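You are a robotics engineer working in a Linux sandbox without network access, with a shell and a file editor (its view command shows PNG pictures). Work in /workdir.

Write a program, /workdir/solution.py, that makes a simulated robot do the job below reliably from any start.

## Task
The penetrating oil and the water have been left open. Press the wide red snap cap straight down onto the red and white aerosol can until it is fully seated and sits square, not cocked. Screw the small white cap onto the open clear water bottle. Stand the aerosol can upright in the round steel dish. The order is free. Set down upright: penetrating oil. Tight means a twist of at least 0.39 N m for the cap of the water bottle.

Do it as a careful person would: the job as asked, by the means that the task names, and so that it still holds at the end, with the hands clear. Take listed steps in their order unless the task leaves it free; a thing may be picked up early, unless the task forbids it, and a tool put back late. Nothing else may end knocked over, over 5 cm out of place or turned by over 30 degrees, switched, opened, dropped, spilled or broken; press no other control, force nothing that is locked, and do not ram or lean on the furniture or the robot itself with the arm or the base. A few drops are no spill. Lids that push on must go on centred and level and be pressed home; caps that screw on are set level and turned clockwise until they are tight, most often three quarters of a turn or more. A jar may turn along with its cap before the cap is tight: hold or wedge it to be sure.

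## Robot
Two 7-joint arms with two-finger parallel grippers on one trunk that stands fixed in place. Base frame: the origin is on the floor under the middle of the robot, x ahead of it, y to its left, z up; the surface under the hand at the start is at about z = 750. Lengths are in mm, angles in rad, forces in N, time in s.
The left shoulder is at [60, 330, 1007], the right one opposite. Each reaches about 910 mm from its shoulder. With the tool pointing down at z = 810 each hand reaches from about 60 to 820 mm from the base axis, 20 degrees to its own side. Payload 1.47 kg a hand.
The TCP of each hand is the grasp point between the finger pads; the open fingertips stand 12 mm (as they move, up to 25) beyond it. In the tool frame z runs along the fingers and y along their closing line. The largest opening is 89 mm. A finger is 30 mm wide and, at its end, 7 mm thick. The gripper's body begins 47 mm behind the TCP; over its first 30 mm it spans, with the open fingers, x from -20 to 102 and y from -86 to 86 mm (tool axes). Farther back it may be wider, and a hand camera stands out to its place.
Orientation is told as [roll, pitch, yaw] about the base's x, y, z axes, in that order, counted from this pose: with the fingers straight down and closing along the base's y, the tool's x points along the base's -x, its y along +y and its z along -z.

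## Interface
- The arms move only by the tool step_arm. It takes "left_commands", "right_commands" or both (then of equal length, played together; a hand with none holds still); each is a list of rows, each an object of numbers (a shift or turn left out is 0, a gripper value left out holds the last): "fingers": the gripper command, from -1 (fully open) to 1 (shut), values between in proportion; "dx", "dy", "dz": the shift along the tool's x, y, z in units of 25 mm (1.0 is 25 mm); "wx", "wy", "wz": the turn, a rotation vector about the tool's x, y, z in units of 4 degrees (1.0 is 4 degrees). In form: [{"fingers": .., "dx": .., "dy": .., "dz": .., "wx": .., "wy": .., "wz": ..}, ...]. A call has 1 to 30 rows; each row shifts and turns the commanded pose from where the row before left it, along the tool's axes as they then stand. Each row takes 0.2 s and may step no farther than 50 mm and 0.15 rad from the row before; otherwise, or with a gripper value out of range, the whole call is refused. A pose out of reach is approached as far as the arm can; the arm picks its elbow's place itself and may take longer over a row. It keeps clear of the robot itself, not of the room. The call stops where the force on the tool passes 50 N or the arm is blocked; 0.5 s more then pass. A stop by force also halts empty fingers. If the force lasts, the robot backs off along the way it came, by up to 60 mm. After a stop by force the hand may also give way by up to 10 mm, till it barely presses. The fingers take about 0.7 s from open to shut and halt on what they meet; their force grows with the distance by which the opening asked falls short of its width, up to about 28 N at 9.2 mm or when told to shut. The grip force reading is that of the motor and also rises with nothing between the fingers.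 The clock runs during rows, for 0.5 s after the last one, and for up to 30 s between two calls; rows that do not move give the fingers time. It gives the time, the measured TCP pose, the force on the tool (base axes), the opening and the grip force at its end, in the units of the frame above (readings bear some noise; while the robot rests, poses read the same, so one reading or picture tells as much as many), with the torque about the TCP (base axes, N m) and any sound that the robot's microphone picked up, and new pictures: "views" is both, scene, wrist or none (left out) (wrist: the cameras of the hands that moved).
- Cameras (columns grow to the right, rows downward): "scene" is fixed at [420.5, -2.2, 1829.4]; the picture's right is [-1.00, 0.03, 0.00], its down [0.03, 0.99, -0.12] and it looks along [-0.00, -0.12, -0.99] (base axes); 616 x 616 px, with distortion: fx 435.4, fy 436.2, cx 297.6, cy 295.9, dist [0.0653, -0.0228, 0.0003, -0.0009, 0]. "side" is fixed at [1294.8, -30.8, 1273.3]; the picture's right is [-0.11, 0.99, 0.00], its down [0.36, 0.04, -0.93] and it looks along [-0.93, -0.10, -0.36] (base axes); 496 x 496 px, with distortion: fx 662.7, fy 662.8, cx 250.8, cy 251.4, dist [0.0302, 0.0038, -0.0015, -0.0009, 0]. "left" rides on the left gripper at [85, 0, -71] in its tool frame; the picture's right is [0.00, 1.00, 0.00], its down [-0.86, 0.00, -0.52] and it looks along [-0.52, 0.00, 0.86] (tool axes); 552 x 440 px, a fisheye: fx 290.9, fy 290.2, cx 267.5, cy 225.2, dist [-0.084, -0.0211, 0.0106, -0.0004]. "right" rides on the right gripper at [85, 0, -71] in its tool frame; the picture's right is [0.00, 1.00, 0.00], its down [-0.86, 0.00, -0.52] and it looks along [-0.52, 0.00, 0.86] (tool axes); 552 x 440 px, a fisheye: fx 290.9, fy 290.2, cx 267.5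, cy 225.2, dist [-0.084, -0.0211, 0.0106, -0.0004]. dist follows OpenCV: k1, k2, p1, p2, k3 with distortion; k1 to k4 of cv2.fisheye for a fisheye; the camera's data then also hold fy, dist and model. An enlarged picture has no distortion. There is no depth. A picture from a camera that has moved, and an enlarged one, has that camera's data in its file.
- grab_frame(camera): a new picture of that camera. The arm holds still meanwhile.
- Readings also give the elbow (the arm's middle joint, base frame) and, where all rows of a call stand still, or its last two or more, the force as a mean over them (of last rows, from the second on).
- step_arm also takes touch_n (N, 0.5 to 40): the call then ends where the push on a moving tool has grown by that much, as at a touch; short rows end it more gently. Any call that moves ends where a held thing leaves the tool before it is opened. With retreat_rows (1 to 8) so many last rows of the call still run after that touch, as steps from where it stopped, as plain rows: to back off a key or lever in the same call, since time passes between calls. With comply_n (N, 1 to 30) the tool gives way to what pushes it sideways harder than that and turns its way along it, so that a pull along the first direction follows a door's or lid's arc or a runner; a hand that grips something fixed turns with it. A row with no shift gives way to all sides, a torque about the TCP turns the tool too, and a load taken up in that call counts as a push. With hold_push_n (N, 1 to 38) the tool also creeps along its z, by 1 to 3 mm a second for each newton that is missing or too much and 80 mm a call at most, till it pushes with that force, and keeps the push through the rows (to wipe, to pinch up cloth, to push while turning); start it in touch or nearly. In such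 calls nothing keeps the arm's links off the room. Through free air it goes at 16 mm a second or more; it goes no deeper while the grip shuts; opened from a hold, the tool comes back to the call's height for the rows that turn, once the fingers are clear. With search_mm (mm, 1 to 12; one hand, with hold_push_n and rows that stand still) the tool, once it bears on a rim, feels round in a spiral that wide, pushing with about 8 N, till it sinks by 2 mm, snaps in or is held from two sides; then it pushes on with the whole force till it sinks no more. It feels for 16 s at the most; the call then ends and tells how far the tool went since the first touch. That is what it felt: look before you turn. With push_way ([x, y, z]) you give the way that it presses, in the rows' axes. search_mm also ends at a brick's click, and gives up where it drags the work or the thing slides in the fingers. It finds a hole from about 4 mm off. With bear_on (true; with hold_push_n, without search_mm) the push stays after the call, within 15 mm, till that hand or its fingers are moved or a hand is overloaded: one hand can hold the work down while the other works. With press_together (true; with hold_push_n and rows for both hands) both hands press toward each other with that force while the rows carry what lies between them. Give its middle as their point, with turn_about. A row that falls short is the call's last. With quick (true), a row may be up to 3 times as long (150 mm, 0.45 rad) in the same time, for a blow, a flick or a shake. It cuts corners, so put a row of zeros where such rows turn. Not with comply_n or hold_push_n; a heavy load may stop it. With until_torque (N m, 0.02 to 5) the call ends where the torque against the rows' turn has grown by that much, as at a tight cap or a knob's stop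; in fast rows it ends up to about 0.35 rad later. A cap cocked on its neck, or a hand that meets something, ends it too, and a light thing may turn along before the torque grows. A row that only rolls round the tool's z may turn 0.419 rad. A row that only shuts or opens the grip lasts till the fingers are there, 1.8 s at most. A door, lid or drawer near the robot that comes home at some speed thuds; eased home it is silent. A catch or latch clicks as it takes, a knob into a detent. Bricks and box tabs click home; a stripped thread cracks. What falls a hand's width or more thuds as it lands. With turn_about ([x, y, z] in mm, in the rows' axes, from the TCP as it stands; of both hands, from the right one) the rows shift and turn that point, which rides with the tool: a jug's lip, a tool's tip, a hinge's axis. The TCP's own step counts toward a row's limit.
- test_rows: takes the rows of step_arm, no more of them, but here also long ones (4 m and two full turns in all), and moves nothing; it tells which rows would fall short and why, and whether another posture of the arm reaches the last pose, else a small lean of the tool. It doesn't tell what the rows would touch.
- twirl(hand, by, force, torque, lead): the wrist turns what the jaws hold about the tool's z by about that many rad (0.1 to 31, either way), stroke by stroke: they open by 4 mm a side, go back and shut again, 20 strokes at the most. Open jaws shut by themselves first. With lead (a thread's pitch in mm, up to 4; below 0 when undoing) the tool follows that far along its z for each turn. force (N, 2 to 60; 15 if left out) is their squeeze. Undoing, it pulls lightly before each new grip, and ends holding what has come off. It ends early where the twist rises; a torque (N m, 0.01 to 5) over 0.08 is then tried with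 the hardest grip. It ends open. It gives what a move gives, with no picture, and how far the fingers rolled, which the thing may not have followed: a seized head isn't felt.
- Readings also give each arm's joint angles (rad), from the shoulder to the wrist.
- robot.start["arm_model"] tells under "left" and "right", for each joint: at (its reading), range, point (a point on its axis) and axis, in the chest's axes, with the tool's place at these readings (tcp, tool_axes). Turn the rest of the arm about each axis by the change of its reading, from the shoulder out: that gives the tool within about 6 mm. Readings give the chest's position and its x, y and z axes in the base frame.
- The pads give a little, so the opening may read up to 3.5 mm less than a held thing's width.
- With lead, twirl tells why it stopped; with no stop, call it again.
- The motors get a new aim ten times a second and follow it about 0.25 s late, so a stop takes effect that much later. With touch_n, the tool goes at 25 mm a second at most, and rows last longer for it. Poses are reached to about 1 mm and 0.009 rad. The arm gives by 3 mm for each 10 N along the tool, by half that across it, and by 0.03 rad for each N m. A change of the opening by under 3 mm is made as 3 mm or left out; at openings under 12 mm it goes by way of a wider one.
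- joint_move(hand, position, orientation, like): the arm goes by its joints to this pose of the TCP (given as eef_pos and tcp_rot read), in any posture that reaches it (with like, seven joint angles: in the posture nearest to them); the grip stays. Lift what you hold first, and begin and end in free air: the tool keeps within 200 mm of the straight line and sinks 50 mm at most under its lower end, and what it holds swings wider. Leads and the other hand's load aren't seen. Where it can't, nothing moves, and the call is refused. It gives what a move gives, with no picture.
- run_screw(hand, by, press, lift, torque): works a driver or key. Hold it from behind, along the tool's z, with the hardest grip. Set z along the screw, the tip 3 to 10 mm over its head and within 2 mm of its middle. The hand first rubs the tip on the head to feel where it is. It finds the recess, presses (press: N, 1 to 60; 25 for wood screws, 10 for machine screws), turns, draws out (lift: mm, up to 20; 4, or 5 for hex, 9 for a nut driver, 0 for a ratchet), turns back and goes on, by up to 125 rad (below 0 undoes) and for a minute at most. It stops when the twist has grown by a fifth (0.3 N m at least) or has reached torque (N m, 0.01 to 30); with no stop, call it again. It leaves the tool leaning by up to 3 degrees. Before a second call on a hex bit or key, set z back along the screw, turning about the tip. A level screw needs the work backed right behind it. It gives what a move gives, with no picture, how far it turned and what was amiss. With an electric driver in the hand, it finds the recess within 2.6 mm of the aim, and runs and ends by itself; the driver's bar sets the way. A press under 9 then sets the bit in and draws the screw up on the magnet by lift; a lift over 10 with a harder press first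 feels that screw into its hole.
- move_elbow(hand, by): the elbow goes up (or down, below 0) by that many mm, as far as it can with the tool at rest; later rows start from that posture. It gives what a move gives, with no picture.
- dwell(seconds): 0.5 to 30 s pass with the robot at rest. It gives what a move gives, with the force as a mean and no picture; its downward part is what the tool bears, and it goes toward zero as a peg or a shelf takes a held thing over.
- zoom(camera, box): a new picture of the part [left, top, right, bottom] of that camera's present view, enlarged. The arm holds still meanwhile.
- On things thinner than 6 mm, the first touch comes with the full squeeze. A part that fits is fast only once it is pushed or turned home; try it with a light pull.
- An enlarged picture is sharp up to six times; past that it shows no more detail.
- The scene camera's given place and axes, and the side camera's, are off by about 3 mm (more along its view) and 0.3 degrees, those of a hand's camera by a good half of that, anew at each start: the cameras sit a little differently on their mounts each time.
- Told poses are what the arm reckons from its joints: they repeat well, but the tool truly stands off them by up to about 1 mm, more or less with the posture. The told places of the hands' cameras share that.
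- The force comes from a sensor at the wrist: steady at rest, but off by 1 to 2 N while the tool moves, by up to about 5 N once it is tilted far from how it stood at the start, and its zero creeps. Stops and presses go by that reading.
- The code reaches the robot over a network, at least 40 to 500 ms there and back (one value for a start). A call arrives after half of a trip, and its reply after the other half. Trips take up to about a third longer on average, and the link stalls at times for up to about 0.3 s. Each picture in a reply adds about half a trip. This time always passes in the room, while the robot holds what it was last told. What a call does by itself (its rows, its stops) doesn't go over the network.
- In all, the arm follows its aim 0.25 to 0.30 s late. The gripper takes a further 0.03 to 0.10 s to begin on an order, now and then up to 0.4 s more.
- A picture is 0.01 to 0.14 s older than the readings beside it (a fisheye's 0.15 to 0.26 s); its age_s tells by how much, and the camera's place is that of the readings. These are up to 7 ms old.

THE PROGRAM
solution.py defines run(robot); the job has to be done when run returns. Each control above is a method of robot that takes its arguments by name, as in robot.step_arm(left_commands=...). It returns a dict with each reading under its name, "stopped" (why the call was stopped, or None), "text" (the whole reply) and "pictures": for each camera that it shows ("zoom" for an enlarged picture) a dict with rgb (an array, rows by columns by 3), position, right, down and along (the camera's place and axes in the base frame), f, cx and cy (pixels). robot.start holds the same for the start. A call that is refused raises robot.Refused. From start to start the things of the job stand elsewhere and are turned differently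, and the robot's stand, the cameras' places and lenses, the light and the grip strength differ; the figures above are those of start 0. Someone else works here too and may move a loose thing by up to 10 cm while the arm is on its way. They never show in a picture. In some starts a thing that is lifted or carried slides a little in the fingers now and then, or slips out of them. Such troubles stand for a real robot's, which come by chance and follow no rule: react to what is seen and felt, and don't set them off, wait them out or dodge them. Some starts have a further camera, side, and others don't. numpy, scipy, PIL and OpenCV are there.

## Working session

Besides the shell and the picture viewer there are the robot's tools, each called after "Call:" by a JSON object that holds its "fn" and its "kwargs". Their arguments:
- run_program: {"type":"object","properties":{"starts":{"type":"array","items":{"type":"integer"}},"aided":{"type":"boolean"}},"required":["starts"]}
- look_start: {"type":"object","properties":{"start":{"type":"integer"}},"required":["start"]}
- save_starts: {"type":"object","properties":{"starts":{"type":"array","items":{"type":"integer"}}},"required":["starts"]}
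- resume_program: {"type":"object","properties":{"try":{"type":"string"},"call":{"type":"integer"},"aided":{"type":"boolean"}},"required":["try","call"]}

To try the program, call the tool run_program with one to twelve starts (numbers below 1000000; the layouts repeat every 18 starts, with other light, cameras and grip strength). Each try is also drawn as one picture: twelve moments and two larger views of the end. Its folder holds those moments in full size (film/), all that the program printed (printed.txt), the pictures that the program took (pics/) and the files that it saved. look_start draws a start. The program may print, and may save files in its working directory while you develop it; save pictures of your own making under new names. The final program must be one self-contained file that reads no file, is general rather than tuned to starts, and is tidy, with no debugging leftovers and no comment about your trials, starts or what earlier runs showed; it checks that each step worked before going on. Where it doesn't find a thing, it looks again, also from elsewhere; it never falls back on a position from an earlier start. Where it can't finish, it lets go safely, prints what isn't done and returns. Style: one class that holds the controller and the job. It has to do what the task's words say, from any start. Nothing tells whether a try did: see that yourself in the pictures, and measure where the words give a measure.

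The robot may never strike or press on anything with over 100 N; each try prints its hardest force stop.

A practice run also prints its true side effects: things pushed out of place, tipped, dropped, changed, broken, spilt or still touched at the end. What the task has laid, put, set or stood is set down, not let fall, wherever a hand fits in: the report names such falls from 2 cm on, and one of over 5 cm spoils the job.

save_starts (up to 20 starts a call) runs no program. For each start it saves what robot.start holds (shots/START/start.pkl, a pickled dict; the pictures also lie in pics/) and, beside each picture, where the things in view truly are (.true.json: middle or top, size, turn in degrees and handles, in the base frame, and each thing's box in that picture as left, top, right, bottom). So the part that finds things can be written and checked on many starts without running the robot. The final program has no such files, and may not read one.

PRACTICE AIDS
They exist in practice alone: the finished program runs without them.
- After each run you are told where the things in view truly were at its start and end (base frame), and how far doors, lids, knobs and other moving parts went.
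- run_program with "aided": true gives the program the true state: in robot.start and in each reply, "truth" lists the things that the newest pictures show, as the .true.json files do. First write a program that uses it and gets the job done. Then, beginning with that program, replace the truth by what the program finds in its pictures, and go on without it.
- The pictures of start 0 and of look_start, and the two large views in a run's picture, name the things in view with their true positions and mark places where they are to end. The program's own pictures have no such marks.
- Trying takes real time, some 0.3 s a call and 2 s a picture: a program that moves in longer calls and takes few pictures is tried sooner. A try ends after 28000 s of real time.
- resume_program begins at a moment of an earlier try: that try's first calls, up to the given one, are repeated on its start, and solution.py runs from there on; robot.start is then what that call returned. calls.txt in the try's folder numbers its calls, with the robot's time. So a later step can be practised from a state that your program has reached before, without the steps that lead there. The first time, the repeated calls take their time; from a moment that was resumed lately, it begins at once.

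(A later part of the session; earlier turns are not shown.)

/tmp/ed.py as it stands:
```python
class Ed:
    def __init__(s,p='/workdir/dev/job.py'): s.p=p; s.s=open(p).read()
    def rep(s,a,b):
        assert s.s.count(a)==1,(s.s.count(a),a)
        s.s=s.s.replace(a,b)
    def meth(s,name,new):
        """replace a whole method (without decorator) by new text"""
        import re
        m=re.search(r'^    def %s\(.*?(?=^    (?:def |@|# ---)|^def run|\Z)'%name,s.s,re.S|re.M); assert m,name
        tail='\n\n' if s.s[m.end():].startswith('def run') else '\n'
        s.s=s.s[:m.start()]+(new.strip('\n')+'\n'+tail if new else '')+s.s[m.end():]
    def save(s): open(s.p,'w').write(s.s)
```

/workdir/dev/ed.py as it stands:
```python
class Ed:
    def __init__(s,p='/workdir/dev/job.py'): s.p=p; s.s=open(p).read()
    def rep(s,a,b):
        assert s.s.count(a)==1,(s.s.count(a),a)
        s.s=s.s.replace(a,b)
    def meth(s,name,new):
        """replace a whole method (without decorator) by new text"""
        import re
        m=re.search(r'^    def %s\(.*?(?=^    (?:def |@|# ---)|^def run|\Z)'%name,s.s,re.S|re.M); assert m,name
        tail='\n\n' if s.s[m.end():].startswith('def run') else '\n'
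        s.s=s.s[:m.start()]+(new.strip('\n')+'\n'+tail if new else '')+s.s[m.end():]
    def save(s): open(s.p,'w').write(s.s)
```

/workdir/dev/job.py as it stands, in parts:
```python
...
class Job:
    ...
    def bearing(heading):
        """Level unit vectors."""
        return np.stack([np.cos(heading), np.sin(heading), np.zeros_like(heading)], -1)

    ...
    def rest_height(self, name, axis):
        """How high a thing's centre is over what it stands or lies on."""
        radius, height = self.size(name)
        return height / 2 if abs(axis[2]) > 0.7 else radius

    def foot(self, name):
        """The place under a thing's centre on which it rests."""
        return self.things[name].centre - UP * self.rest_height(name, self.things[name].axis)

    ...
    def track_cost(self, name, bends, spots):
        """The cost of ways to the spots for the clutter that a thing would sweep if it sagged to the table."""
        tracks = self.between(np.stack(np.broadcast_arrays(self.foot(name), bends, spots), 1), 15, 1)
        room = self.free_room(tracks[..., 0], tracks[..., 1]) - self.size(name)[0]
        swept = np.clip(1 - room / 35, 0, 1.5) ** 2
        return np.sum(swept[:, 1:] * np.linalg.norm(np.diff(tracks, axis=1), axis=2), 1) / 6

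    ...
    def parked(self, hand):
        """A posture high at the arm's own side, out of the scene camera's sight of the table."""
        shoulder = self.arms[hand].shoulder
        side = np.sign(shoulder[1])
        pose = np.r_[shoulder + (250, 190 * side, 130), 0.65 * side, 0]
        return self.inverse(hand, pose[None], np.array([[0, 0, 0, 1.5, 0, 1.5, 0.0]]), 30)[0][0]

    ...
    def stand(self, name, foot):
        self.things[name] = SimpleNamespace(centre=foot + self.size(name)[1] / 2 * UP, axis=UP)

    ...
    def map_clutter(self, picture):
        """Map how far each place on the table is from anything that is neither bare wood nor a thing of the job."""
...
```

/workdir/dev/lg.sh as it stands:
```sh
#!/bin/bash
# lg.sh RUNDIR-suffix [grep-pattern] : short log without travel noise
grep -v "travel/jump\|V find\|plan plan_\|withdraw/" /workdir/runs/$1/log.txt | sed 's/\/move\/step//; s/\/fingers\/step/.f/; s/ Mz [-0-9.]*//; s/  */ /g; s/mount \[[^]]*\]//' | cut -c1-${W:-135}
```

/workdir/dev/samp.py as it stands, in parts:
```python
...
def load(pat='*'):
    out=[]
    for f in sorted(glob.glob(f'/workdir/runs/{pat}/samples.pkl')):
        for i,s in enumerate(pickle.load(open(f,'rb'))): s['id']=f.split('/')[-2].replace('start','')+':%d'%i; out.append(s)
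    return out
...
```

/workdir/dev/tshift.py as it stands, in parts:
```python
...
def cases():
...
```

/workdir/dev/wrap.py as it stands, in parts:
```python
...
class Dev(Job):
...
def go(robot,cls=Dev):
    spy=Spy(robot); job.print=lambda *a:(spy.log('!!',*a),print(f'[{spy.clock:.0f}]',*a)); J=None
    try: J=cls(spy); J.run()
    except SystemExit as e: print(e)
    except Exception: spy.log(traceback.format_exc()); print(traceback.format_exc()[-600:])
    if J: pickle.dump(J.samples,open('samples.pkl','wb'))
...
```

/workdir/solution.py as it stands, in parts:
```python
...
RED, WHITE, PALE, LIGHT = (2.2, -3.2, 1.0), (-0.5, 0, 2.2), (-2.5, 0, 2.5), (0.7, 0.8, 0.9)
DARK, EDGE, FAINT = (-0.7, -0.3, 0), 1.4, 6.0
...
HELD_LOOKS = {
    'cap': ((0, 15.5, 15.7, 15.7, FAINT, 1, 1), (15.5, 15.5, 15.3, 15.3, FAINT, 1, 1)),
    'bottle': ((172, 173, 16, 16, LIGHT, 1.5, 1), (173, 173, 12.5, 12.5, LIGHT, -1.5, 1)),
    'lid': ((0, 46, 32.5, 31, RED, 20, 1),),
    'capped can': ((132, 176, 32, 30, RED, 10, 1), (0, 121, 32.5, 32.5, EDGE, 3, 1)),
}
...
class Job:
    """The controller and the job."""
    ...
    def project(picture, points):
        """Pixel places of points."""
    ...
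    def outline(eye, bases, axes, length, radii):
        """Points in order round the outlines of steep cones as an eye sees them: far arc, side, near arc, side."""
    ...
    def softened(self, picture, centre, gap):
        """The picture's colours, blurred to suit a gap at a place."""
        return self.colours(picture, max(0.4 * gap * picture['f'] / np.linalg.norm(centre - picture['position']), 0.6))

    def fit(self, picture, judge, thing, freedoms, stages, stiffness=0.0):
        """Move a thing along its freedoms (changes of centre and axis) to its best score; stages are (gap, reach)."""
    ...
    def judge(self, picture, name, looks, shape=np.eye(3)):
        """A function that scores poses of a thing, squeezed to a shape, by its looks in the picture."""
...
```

```bash
cd /workdir/dev; cat > tsag.py <<'E'
import pickle,cv2,numpy as np,sys,time,job
from types import SimpleNamespace as NS
UP=job.UP; np.set_printoptions(precision=2,suppress=True,linewidth=170)
J=job.Job(NS(start=pickle.load(open('/workdir/shots/0/start.pkl','rb'))))
S=[s for s in pickle.load(open('/workdir/runs/054_start286/samples.pkl','rb')) if s['kind']=='sag']
ims=[]
for i in (0,7,8,15,16):
    s=S[i]; p=s['pic']; g=s['guess']; T=s['truth']['can']; c=np.array(T['centre'])+7*UP
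    m=J.judge(p,'capped can',job.HELD_LOOKS['capped can']); col=J.softened(p,g.centre,2.5)
    print(i,'off',c-g.centre,'tilt',T['tilt'],'true score',m(col,c[None],UP[None],2.5),'found',s['found'])
    im=p['rgb'].copy()
    for q in J.project(p,J.outline(np.array(p['position']),(c+44*UP)[None],UP[None],44,(32,30)))[0]: cv2.circle(im,tuple(int(v) for v in q),2,(0,255,0),-1)
    ims.append(cv2.resize(im,None,fx=.55,fy=.55,interpolation=cv2.INTER_AREA))
cv2.imwrite('/tmp/m.png',np.hstack(ims)[...,::-1])
E
python3 tsag.py; cd ..; dev/lg.sh 054_start286 | grep -A12 -B4 "loosen at 104" | grep -v "~ lid" | cut -c1-110
```

```text
0 off [-1.41 -1.94 -0.86] tilt 0 true score [0.58] found 1.7300000000000182
7 off [ -0.28  -0.12 -59.21] tilt 0 true score [0.62] found 9.919999999999959
8 off [ -0.46  -0.71 -51.67] tilt 0 true score [0.65] found 0.75
15 off [ 0.02 -0.19 -0.39] tilt 0 true score [0.56] found 4.210000000000036
16 off [-0.55 -0.28  4.03] tilt 0 true score [0.55] found 0.75
176 [550.6] set_into_dish l [470.3, -103.3, 903.2] F [0.0, 0.3, -3.2] w 65.1 27.9 
 ~ can [475, -99, 892] 0 52
 V sag 0.8 true -4.0 #46
=== loosen at 104
178 [551.9] set_into_dish l [457.0, -88.9, 905.6] F [1.8, -1.6, 2.6] w 71.3 3.6 
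 ~ can [467, -96, 835] 10 53
 ~ dish [404, -20, 771] 0 171
 V sag 7.4 true 54.6 #47
180 [553.7] grip.f l [456.6, -88.7, 905.2] F [1.9, -2.0, 1.1] w 65.7 27.8 
 ~ can [462, -88, 832] 2 54
 ~ dish [394, -9, 771] 0 171
181 [554.6] keep_up l [455.8, -88.6, 910.6] F [1.1, -1.0, -3.9] w 65.1 28.2 
 ~ can [460, -88, 837] 1 55
```

View /tmp/m.png

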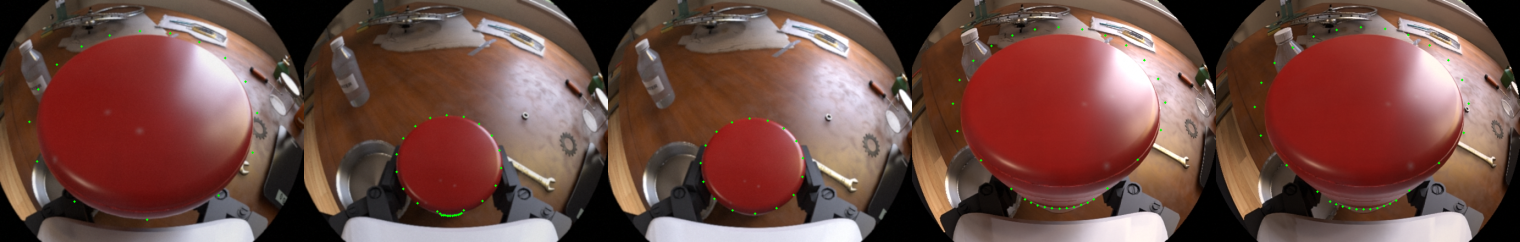

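```bash
cd /workdir/dev; cat > tsag.py <<'E'
import pickle,cv2,numpy as np,sys,time,job
from types import SimpleNamespace as NS
UP=job.UP; np.set_printoptions(precision=2,suppress=True,linewidth=190)
J=job.Job(NS(start=pickle.load(open('/workdir/shots/0/start.pkl','rb'))))
S=[s for s in pickle.load(open('/workdir/runs/054_start286/samples.pkl','rb')) if s['kind']=='sag']
d=np.arange(-15,70,5.)
print(' '*8,d)
for i in (0,8,17):
    s=S[i]; p=s['pic']; g=s['guess']; col=J.softened(p,g.centre,2.5); print(i,'true',g.centre[2]-7-s['truth']['can']['centre'][2])
    for L in (job.HELD_LOOKS['capped can'][:1],job.HELD_LOOKS['capped can'][1:],((132,176,32,30,job.RED,3,1),),((172,176,30.5,29,job.RED,4,1),)):
        print('   ',J.judge(p,'capped can',L)(col,g.centre-d[:,None]*UP,np.tile(UP,(len(d),1)),2.5))
E
python3 tsag.py
```

```text
         [-15. -10.  -5.   0.   5.  10.  15.  20.  25.  30.  35.  40.  45.  50.  55.  60.  65.]
0 true 0.8618272634068944
    [0.36 0.44 0.53 0.69 0.77 0.45 0.36 0.34 0.35 0.37 0.39 0.39 0.39 0.39 0.36 0.32 0.32]
    [0.41 0.38 0.35 0.35 0.35 0.35 0.34 0.37 0.36 0.34 0.35 0.31 0.29 0.28 0.26 0.25 0.25]
    [0.34 0.38 0.35 0.64 0.73 0.41 0.3  0.26 0.26 0.3  0.32 0.31 0.33 0.34 0.32 0.28 0.27]
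    [0.37 0.37 0.42 0.69 0.65 0.37 0.31 0.31 0.31 0.33 0.35 0.33 0.37 0.38 0.35 0.33 0.31]
8 true 51.6698082932229
    [0.23 0.31 0.31 0.35 0.32 0.35 0.38 0.38 0.41 0.49 0.64 0.71 0.76 0.89 0.86 0.57 0.46]
    [0.47 0.56 0.58 0.72 0.7  0.62 0.56 0.51 0.47 0.44 0.42 0.4  0.38 0.36 0.34 0.32 0.3 ]
    [0.18 0.24 0.23 0.25 0.24 0.28 0.3  0.27 0.3  0.37 0.4  0.47 0.61 0.85 0.82 0.53 0.42]
    [0.18 0.29 0.33 0.33 0.27 0.27 0.33 0.34 0.38 0.4  0.45 0.55 0.79 0.85 0.72 0.47 0.39]
17 true 54.623728134835346
    [0.33 0.2  0.26 0.29 0.36 0.36 0.31 0.31 0.36 0.38 0.41 0.47 0.55 0.66 0.67 0.74 0.66]
    [0.52 0.52 0.52 0.51 0.57 0.74 0.71 0.56 0.48 0.41 0.33 0.28 0.23 0.22 0.21 0.2  0.19]
    [0.35 0.23 0.24 0.2  0.33 0.33 0.25 0.22 0.29 0.3  0.31 0.37 0.38 0.45 0.5  0.66 0.6 ]
    [0.09 0.06 0.12 0.17 0.27 0.32 0.26 0.24 0.31 0.31 0.33 0.37 0.39 0.43 0.55 0.63 0.58]
```

```bash
cd /workdir/dev; cat > /tmp/e4.py <<'E'
import sys; sys.path.insert(0,'/workdir/dev')
from ed import Ed
e=Ed()
e.rep("'capped can': ((132, 176, 32, 30, RED, 10, 1), (0, 121, 32.5, 32.5, EDGE, 3, 1)),\n}\n# The least","'capped can': ((132, 175, 31.5, 29.5, RED, 6, 1),),\n}\n# The least")
e.rep('''        return guess.centre[2] - self.fit(picture, match, guess, freedoms, ((2.5, 62),), 0.002).centre[2]
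''','''        found = self.fit(picture, match, guess, freedoms, ((2.5, 65),))
        if found.score < 0.45:
            raise RuntimeError('the can is not to be seen in the hand')
        return guess.centre[2] - found.centre[2]
''')
e.save()
E
python3 /tmp/e4.py; cat > tsag.py <<'E'
import pickle,cv2,numpy as np,sys,time,job,glob
from types import SimpleNamespace as NS
UP=job.UP
J=job.Job(NS(start=pickle.load(open('/workdir/shots/0/start.pkl','rb'))))
for r in sys.argv[1:]:
  for f in sorted(glob.glob(f'/workdir/runs/{r}*/samples.pkl')):
    out=[]
    for s in pickle.load(open(f,'rb')):
        if s['kind']!='sag': continue
        p=s['pic']; g=s['guess']; R=s['tool'][1]; h=np.cross(UP,R[:,1]); h/=np.linalg.norm(h)
        t=J.fit(p,J.judge(p,'capped can',job.HELD_LOOKS['capped can']),g,np.c_[[UP,.3*h],np.zeros((2,3))],((2.5,65),))
        out.append('%d/%d:%.2f'%(round(g.centre[2]-t.centre[2]),round(g.centre[2]-7-s['truth']['can']['centre'][2]),t.score))
    print(f.split('/')[-2],*out)
E
python3 tsag.py 054; sed -i 's/^TRIALS=.*/TRIALS=(130,110,90,70,50,110,90,70)/' x9.py; cp x9.py ../solution.py
```

```text
054_start286 3/1:0.76 2/0:0.77 -2/-4:0.78 -2/-4:0.77 -2/-3:0.78 -2/-3:0.79 -2/-3:0.80 57/59:0.92 48/52:0.92 48/51:0.93 48/51:0.93 47/49:0.94 47/49:0.94 47/50:0.94 48/50:0.94 5/0:0.69 1/-4:0.71 55/55:0.93 49/49:0.93 50/50:0.94 46/47:0.94 48/48:0.93 48/48:0.93
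```

Call:
{"fn": "resume_program", "kwargs": {"try": "052_start286", "call": 194, "aided": true}}

```text
start 286: the program ran to its end; ended at 642 s after 247 calls; force stops 0; side effects: lubricant tipped; picture: runs/055_start286/film.png
truly, at the start (base frame, mm): penetrating oil can middle [780.0, -83.0, 831.0], turned -30.0 degrees; bottle of water middle [537.0, 133.0, 844.0], turned -64.0 degrees; nipple dish top [472.0, -100.0, 764.0], turned 164.0 degrees; steel parts dish middle [472.0, -100.0, 771.0], turned 164.0 degrees
truly, at the end (base frame, mm): penetrating oil can middle [467.0, -81.0, 814.0], turned -88.0 degrees; bottle of water middle [537.0, 133.0, 844.0], turned -66.0 degrees; nipple dish top [474.0, -102.0, 764.0], turned 165.0 degrees
truly, parts that move: kitchen scale tare button slides from 0 (shut) to 2 (open) mm: -0 at the start, -0 to -0 on the way, -0 at the end; degreaser spray trigger turns from 0 (shut) to 20 (open) degrees: -0 at the start, -0 to -0 on the way, -0 at the end
[380] the can is not to be seen in the hand
[380] the right hand does not hold the capped can
130 False can [630, -285, 783, 90] dish moved [0 0]
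[473] the can is not to be seen in the hand
[481] the right hand found nothing to bear on
110 False can [547, -208, 831, 0] dish moved [0 0]
90 True can [471, -105, 845, 0] dish moved [0 0]
[619] the right hand does not hold the capped can
[619] the right hand does not hold the capped can
70 False can [467, -81, 814, 77] dish moved [ 2 -2]
pots: self.reach_cost(spots)
                      ~~~~~~~~~~~~~~~^^^^^^^^^^^^^^^^^^^^^^^^^^^^^^^^^^^^^^^^^^^
                                      + np.abs(self.far(spots, other) - distance) / 20))
                                      ^^^^^^^^^^^^^^^^^^^^^^^^^^^^^^^^^^^^^^^^^^^^^^^^^
  File "/workdir/dev/job.py", line 465, in plan_shift
    costs += spot_costs + lifts / 25 + self.track_cost(name, (spots + self.foot(name)) / 2 + swerve, spots)
numpy._core._exceptions._UFuncOutputCastingError: Cannot cast ufunc 'add' output from dtype('float64') to dtype('int64') with casting rule 'same_kind'
```

```bash
cd /workdir; cp dev/job_v7.py solution.py; grep -h "V sag\|===\|~ dish\|!!\|~ can.*] [1-9][0-9] " runs/055_start286/log.txt | sed 's/  */ /g; s/ V sag //; s/ true /\//; s/ #[0-9]*//; s/\.[0-9]//g' | tr '\n' ';' | sed 's/=== end[^;]*;/\n/g' | cut -c1-420
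```

```text
30/30;57/57;1/1;=== loosen at 125; ~ can [626, -288, 783] 90 33; ~ can [628, -286, 783] 90 33;!! the can is not to be seen in the hand;!! the right hand does not hold the capped can; ~ can [630, -285, 783] 90 33;
 ~ can [631, -284, 783] 90 32; ~ can [604, -293, 850] 13 -44;55/57;0/1;0/1;=== loosen at 99;!! the can is not to be seen in the hand;!! the right hand found nothing to bear on;
1/0;-0/-1;0/-0;=== loosen at 85;15/13;1/0;0/-2;0/-1;0/-1;
0/0;-3/0;3/4;0/0;=== loosen at 60; ~ can [518, -121, 853] 18 -50; ~ dish [485, -107, 787] 26 166;29/35; ~ can [522, -115, 853] 20 -52; ~ dish [485, -107, 788] 27 165;!! the right hand does not hold the capped can;!! the right hand does not hold the capped can; ~ can [452, -59, 817] 80 -97; ~ dish [472, -100, 775] 5 165; ~ can [467, -81, 814] 77 -88; ~ dish [474, -102, 771] 0 165;
```

```bash
cd /workdir/dev; cp job.py job_side.py; cp job_v7.py job.py; python3 - <<'E'
from ed import Ed
e=Ed()
e.rep("        costs += spot_costs + lifts / 25 + self.track_cost(name, (spots + self.foot(name)) / 2 + swerve, spots)\n","        costs = costs + spot_costs + lifts / 25 + self.track_cost(name, (spots + self.foot(name)) / 2 + swerve, spots)\n")
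e.save()
E
awk 'length>120' job.py; grep -n "costs +=" job.py; cp job.py job_v8.py; cp job.py ../solution.py
cat > tfuzz.py <<'E'
import sys,pickle,time,traceback,numpy as np,job
from types import SimpleNamespace as NS
from multiprocessing import Pool
TABLE,UP=job.TABLE,job.UP
class Done(Exception): pass
class F(job.Job):
    def fetch(s,p): raise Done('fetch '+p.name)
    def hold_bottle(s,n,p): raise Done('hold')
C=list(pickle.load(open('/tmp/cases.pkl','rb')).values())
def one(k):
    r=np.random.default_rng(k); n,s=C[k%len(C)]; st=pickle.load(open(f'/workdir/shots/{n%18}/start.pkl','rb')); J=F(NS(start=st)); T=s['truth']
    for h in job.HANDS: st[h+'_joint angles']=J.parked(h)
    name=('cap','lid','can','capped can')[k%4]; how=r.choice(['lying','lying','flipped','dish','far'] if name in('cap','lid') else ['lying','lying','dish','far'])
    can='capped can' if name in('capped can','cap') else 'can'
    for a,b in((can,'can'),('dish','dish'),('bottle','bottle')): J.stand(a,np.r_[T[b]['centre'][:2],TABLE])
    if can=='can': J.stand('lid',np.r_[T['can']['centre'][0]-130,T['can']['centre'][1]-20,TABLE])
    p=np.r_[r.uniform(520,800),r.uniform(-220,80),TABLE]; a=r.uniform(0,6.3); ax=J.bearing(a)
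    if how=='dish': p=J.foot('dish')+14*UP; ax=ax if r.random()<.5 else UP
    if how=='flipped': ax=-UP
    if how=='far': p=np.r_[r.uniform(850,1000),r.uniform(-400,300),TABLE]
    J.things[name]=NS(centre=p+UP*J.rest_height(name,ax),axis=ax); J.map_clutter(s['pic'])
    try: {'cap':J.close_bottle,'capped can':J.stand_can}.get(name,J.close_can)(); out='returned'
    except (Done,RuntimeError) as e: out=str(e)
    except Exception: out='CRASH '+traceback.format_exc()[-400:]
    return name,str(how),out
if __name__=='__main__':
    from collections import Counter
    for k,v in sorted(Counter(Pool(2).map(one,range(64),1)).items()): print(v,*k)
E
time OMP_NUM_THREADS=1 python3 tfuzz.py; tail -1 ../runs/055_start286/calls.txt
cat > x10.py <<'E'
import sys; sys.path.insert(0,'/workdir/dev')
import wrap
class X(wrap.Dev):
    def run(s): s.snapped=s.tight=True; wrap.Dev.run(s)
def run(robot): wrap.go(robot,X)
E
```

```text
429:                costs += self.ramp(gap, 130 if self.size(other)[1] > 100 else 45, 20)
510:            costs += self.ramp(self.ball_gap(tool, column), 70, 10)
2 can dish fetch lid
6 can far no way is open for the next step
3 can lying fetch can
5 can lying no way is open for the next step
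3 cap dish fetch cap
2 cap dish hold
1 cap far fetch cap
3 cap far no way is open for the next step
2 cap flipped fetch cap
5 cap lying fetch cap
3 capped can dish fetch capped can
6 capped can far no way is open for the next step
6 capped can lying fetch capped can
1 capped can lying no way is open for the next step
4 lid dish fetch lid
4 lid far no way is open for the next step
2 lid flipped fetch lid
2 lid flipped no way is open for the next step
4 lid lying fetch lid
441 642.4 s zoom
real	2m3.546s
user	3m48.520s
sys	0m12.561s
```

```bash
cd /workdir; cp dev/x10.py solution.py
```

```text
(no output)
```

Call:
{"fn": "resume_program", "kwargs": {"try": "055_start286", "call": 441, "aided": true}}

```text
start 286: the program ran to its end; ended at 840 s after 132 calls; force stops 0; side effects: lubricant was dropped, not set down; lubricant/cap was dropped, not set down; picture: runs/056_start286/film.png
truly, at the start (base frame, mm): penetrating oil can middle [780.0, -83.0, 831.0], turned -30.0 degrees; bottle of water middle [537.0, 133.0, 844.0], turned -64.0 degrees; nipple dish top [472.0, -100.0, 764.0], turned 164.0 degrees; steel parts dish middle [472.0, -100.0, 771.0], turned 164.0 degrees
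truly, at the end (base frame, mm): penetrating oil can middle [472.0, -98.0, 845.0], turned -158.0 degrees; bottle of water middle [537.0, 133.0, 844.0], turned -66.0 degrees; nipple dish top [472.0, -100.0, 764.0], turned 164.0 degrees
truly, parts that move: kitchen scale tare button slides from 0 (shut) to 2 (open) mm: -0 at the start, -0 to -0 on the way, -0 at the end; degreaser spray trigger turns from 0 (shut) to 20 (open) degrees: -0 at the start, -0 to -0 on the way, -0 at the end
[732] the right hand was stopped in row 23 (right hand): the held thing left the tool; the commanded pose is now the measured one
[732] the right hand does not hold the capped can
```

```bash
cd /workdir; cp dev/job_v8.py solution.py; grep "V survey\|V fetch\|!!\|V inspect" runs/056_start286/log.txt | cut -c1-150 | head -30
```

```text
   V survey dish(465,-99)0.77 capped bottle(531,132)0.85 capped can(767,-196)0.55[1.0, -0.3, 0.0]
   V fetch capped can right 24.9 [-16.  25.] > [-16.  25.] [ 768. -197.] > [ 560. -263.] lift 18
   V inspect right capped can 0.81 err [5.1, 0.8, 0.0] miss [7.16 1.26 0.  ] mount [0. 0. 0.] #5
   V survey dish(472,-97)0.77 capped bottle(538,134)0.85 capped can(564,-263)0.64[1.0, -0.3, 0.0]
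   V fetch capped can right 6.5 [165.  25.] > [160. -65.] [ 572. -265.] > [ 550. -261.] lift 72
   V inspect right capped can 0.53 err [6.6, -1.5, 0.0] miss [-2.8  -1.26  0.  ] mount [-2.04 -1.38 -1.46] #10
!! the right hand was stopped in row 23 (right hand): the held thing left the tool; the commanded pose is now the measured one
!! the right hand does not hold the capped can
   V survey dish(469,-99)0.76 capped bottle(536,132)0.85 capped can(587,-274)0.63[1.0, -0.3, 0.0]
   V fetch capped can right 8.3 [162.  25.] > [172. -65.] [ 595. -277.] > [ 574. -261.] lift 72
   V inspect right capped can 0.53 err [11.5, -3.5, 0.0] miss [ 1.2 -0.3  0. ] mount [-2.04 -1.38 -1.46] #16
   V survey dish(471,-99)0.77 capped bottle(537,132)0.85 capped can(583,-262)0.76
   V fetch capped can right 3.5 [118.   0.] > [121.   0.] [ 584. -262.] > [471. -99.] lift 62
   V inspect right capped can 0.73 err [0.1, 2.1, 7.0] miss [0.48 0.36 0.  ] mount [-2.04 -1.38 -1.46] #21
   V inspect right dish 0.44 err [0.5, 0.4, 0.0] miss [ 0.9  -0.48  0.  ] mount [-2.04 -1.38 -1.46] #22
   V survey dish(471,-98)0.61 capped bottle(537,132)0.85 capped can(472,-97)0.74
```

```bash
cd /workdir; cmp solution.py dev/job.py && echo same; dev/lg.sh 056_start286 >/dev/null; grep -v "travel/jump\|V find\|~ lid" runs/056_start286/log.txt | sed 's/ Mz [-0-9.]*//; s/  */ /g; s/\/move\/step//' | grep -A3 "lower\|left the tool\|withdraw/fingers" | grep "lower\|~ can\|fingers\|left the" | cut -c1-125 | head -40; grep -l "dropped" runs/*/printed.txt 2>/dev/null | head; grep -c . runs/055_start286/log.txt; tail -12 runs/055_start286/log.txt | cut -c1-120 | head -3
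```

```text
same
25 [680.2] lower r [559.7, -261.0, 791.6] F [-1.3, 0.3, -1.7] w 66.0 27.5 stopped in row 8 (right hand): the force on the too
 ~ can [555, -261, 783] 90 -105
26 [681.2] withdraw/fingers/step r [559.8, -261.1, 791.7] F [-1.3, 0.1, 0.7] w 88.7 0.1 
 ~ can [555, -263, 783] 90 -105
54 [731.6] fetch r [559.1, -262.6, 864.4] F [-1.1, 0.4, 0.4] w 53.9 0.2 stopped in row 23 (right hand): the held thing left t
 ~ can [577, -271, 783] 90 -108
!! the right hand was stopped in row 23 (right hand): the held thing left the tool; the commanded pose is now the measured on
55 [732.9] withdraw/fingers/step r [559.0, -262.7, 864.2] F [-1.1, 0.3, 0.7] w 88.7 0.1 
85 [783.8] lower r [573.7, -261.5, 852.6] F [-1.2, 0.4, -2.4] w 65.1 27.8 stopped in row 6 (right hand): the force on the too
 ~ can [583, -263, 831] 1 -161
86 [784.8] withdraw/fingers/step r [573.9, -261.5, 852.9] F [-1.3, 0.4, 0.6] w 88.7 0.0 
 ~ can [584, -264, 831] 0 -161
114 [821.8] lower r [471.0, -96.8, 938.7] F [-1.2, 0.3, -1.8] w 66.0 27.9 
 ~ can [472, -99, 883] 0 -158
115 [825.6] lower r [471.4, -95.8, 900.5] F [-1.0, 0.0, -1.3] w 66.0 27.7 stopped in row 16 (right hand): the force on the to
 ~ can [472, -98, 845] 0 -158
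117 [826.8] withdraw/fingers/step r [471.5, -95.7, 900.7] F [-1.0, -0.3, 1.1] w 88.7 0.0 
367
  File "/workdir/dev/job.py", line 975, in attempt
    action(*arguments, **options)
    ~~~~~~^^^^^^^^^^^^^^^^^^^^^^^
```

```bash
cd /workdir; cp dev/job_v8.py solution.py; cmp solution.py dev/job.py && echo same
```

```text
same
```

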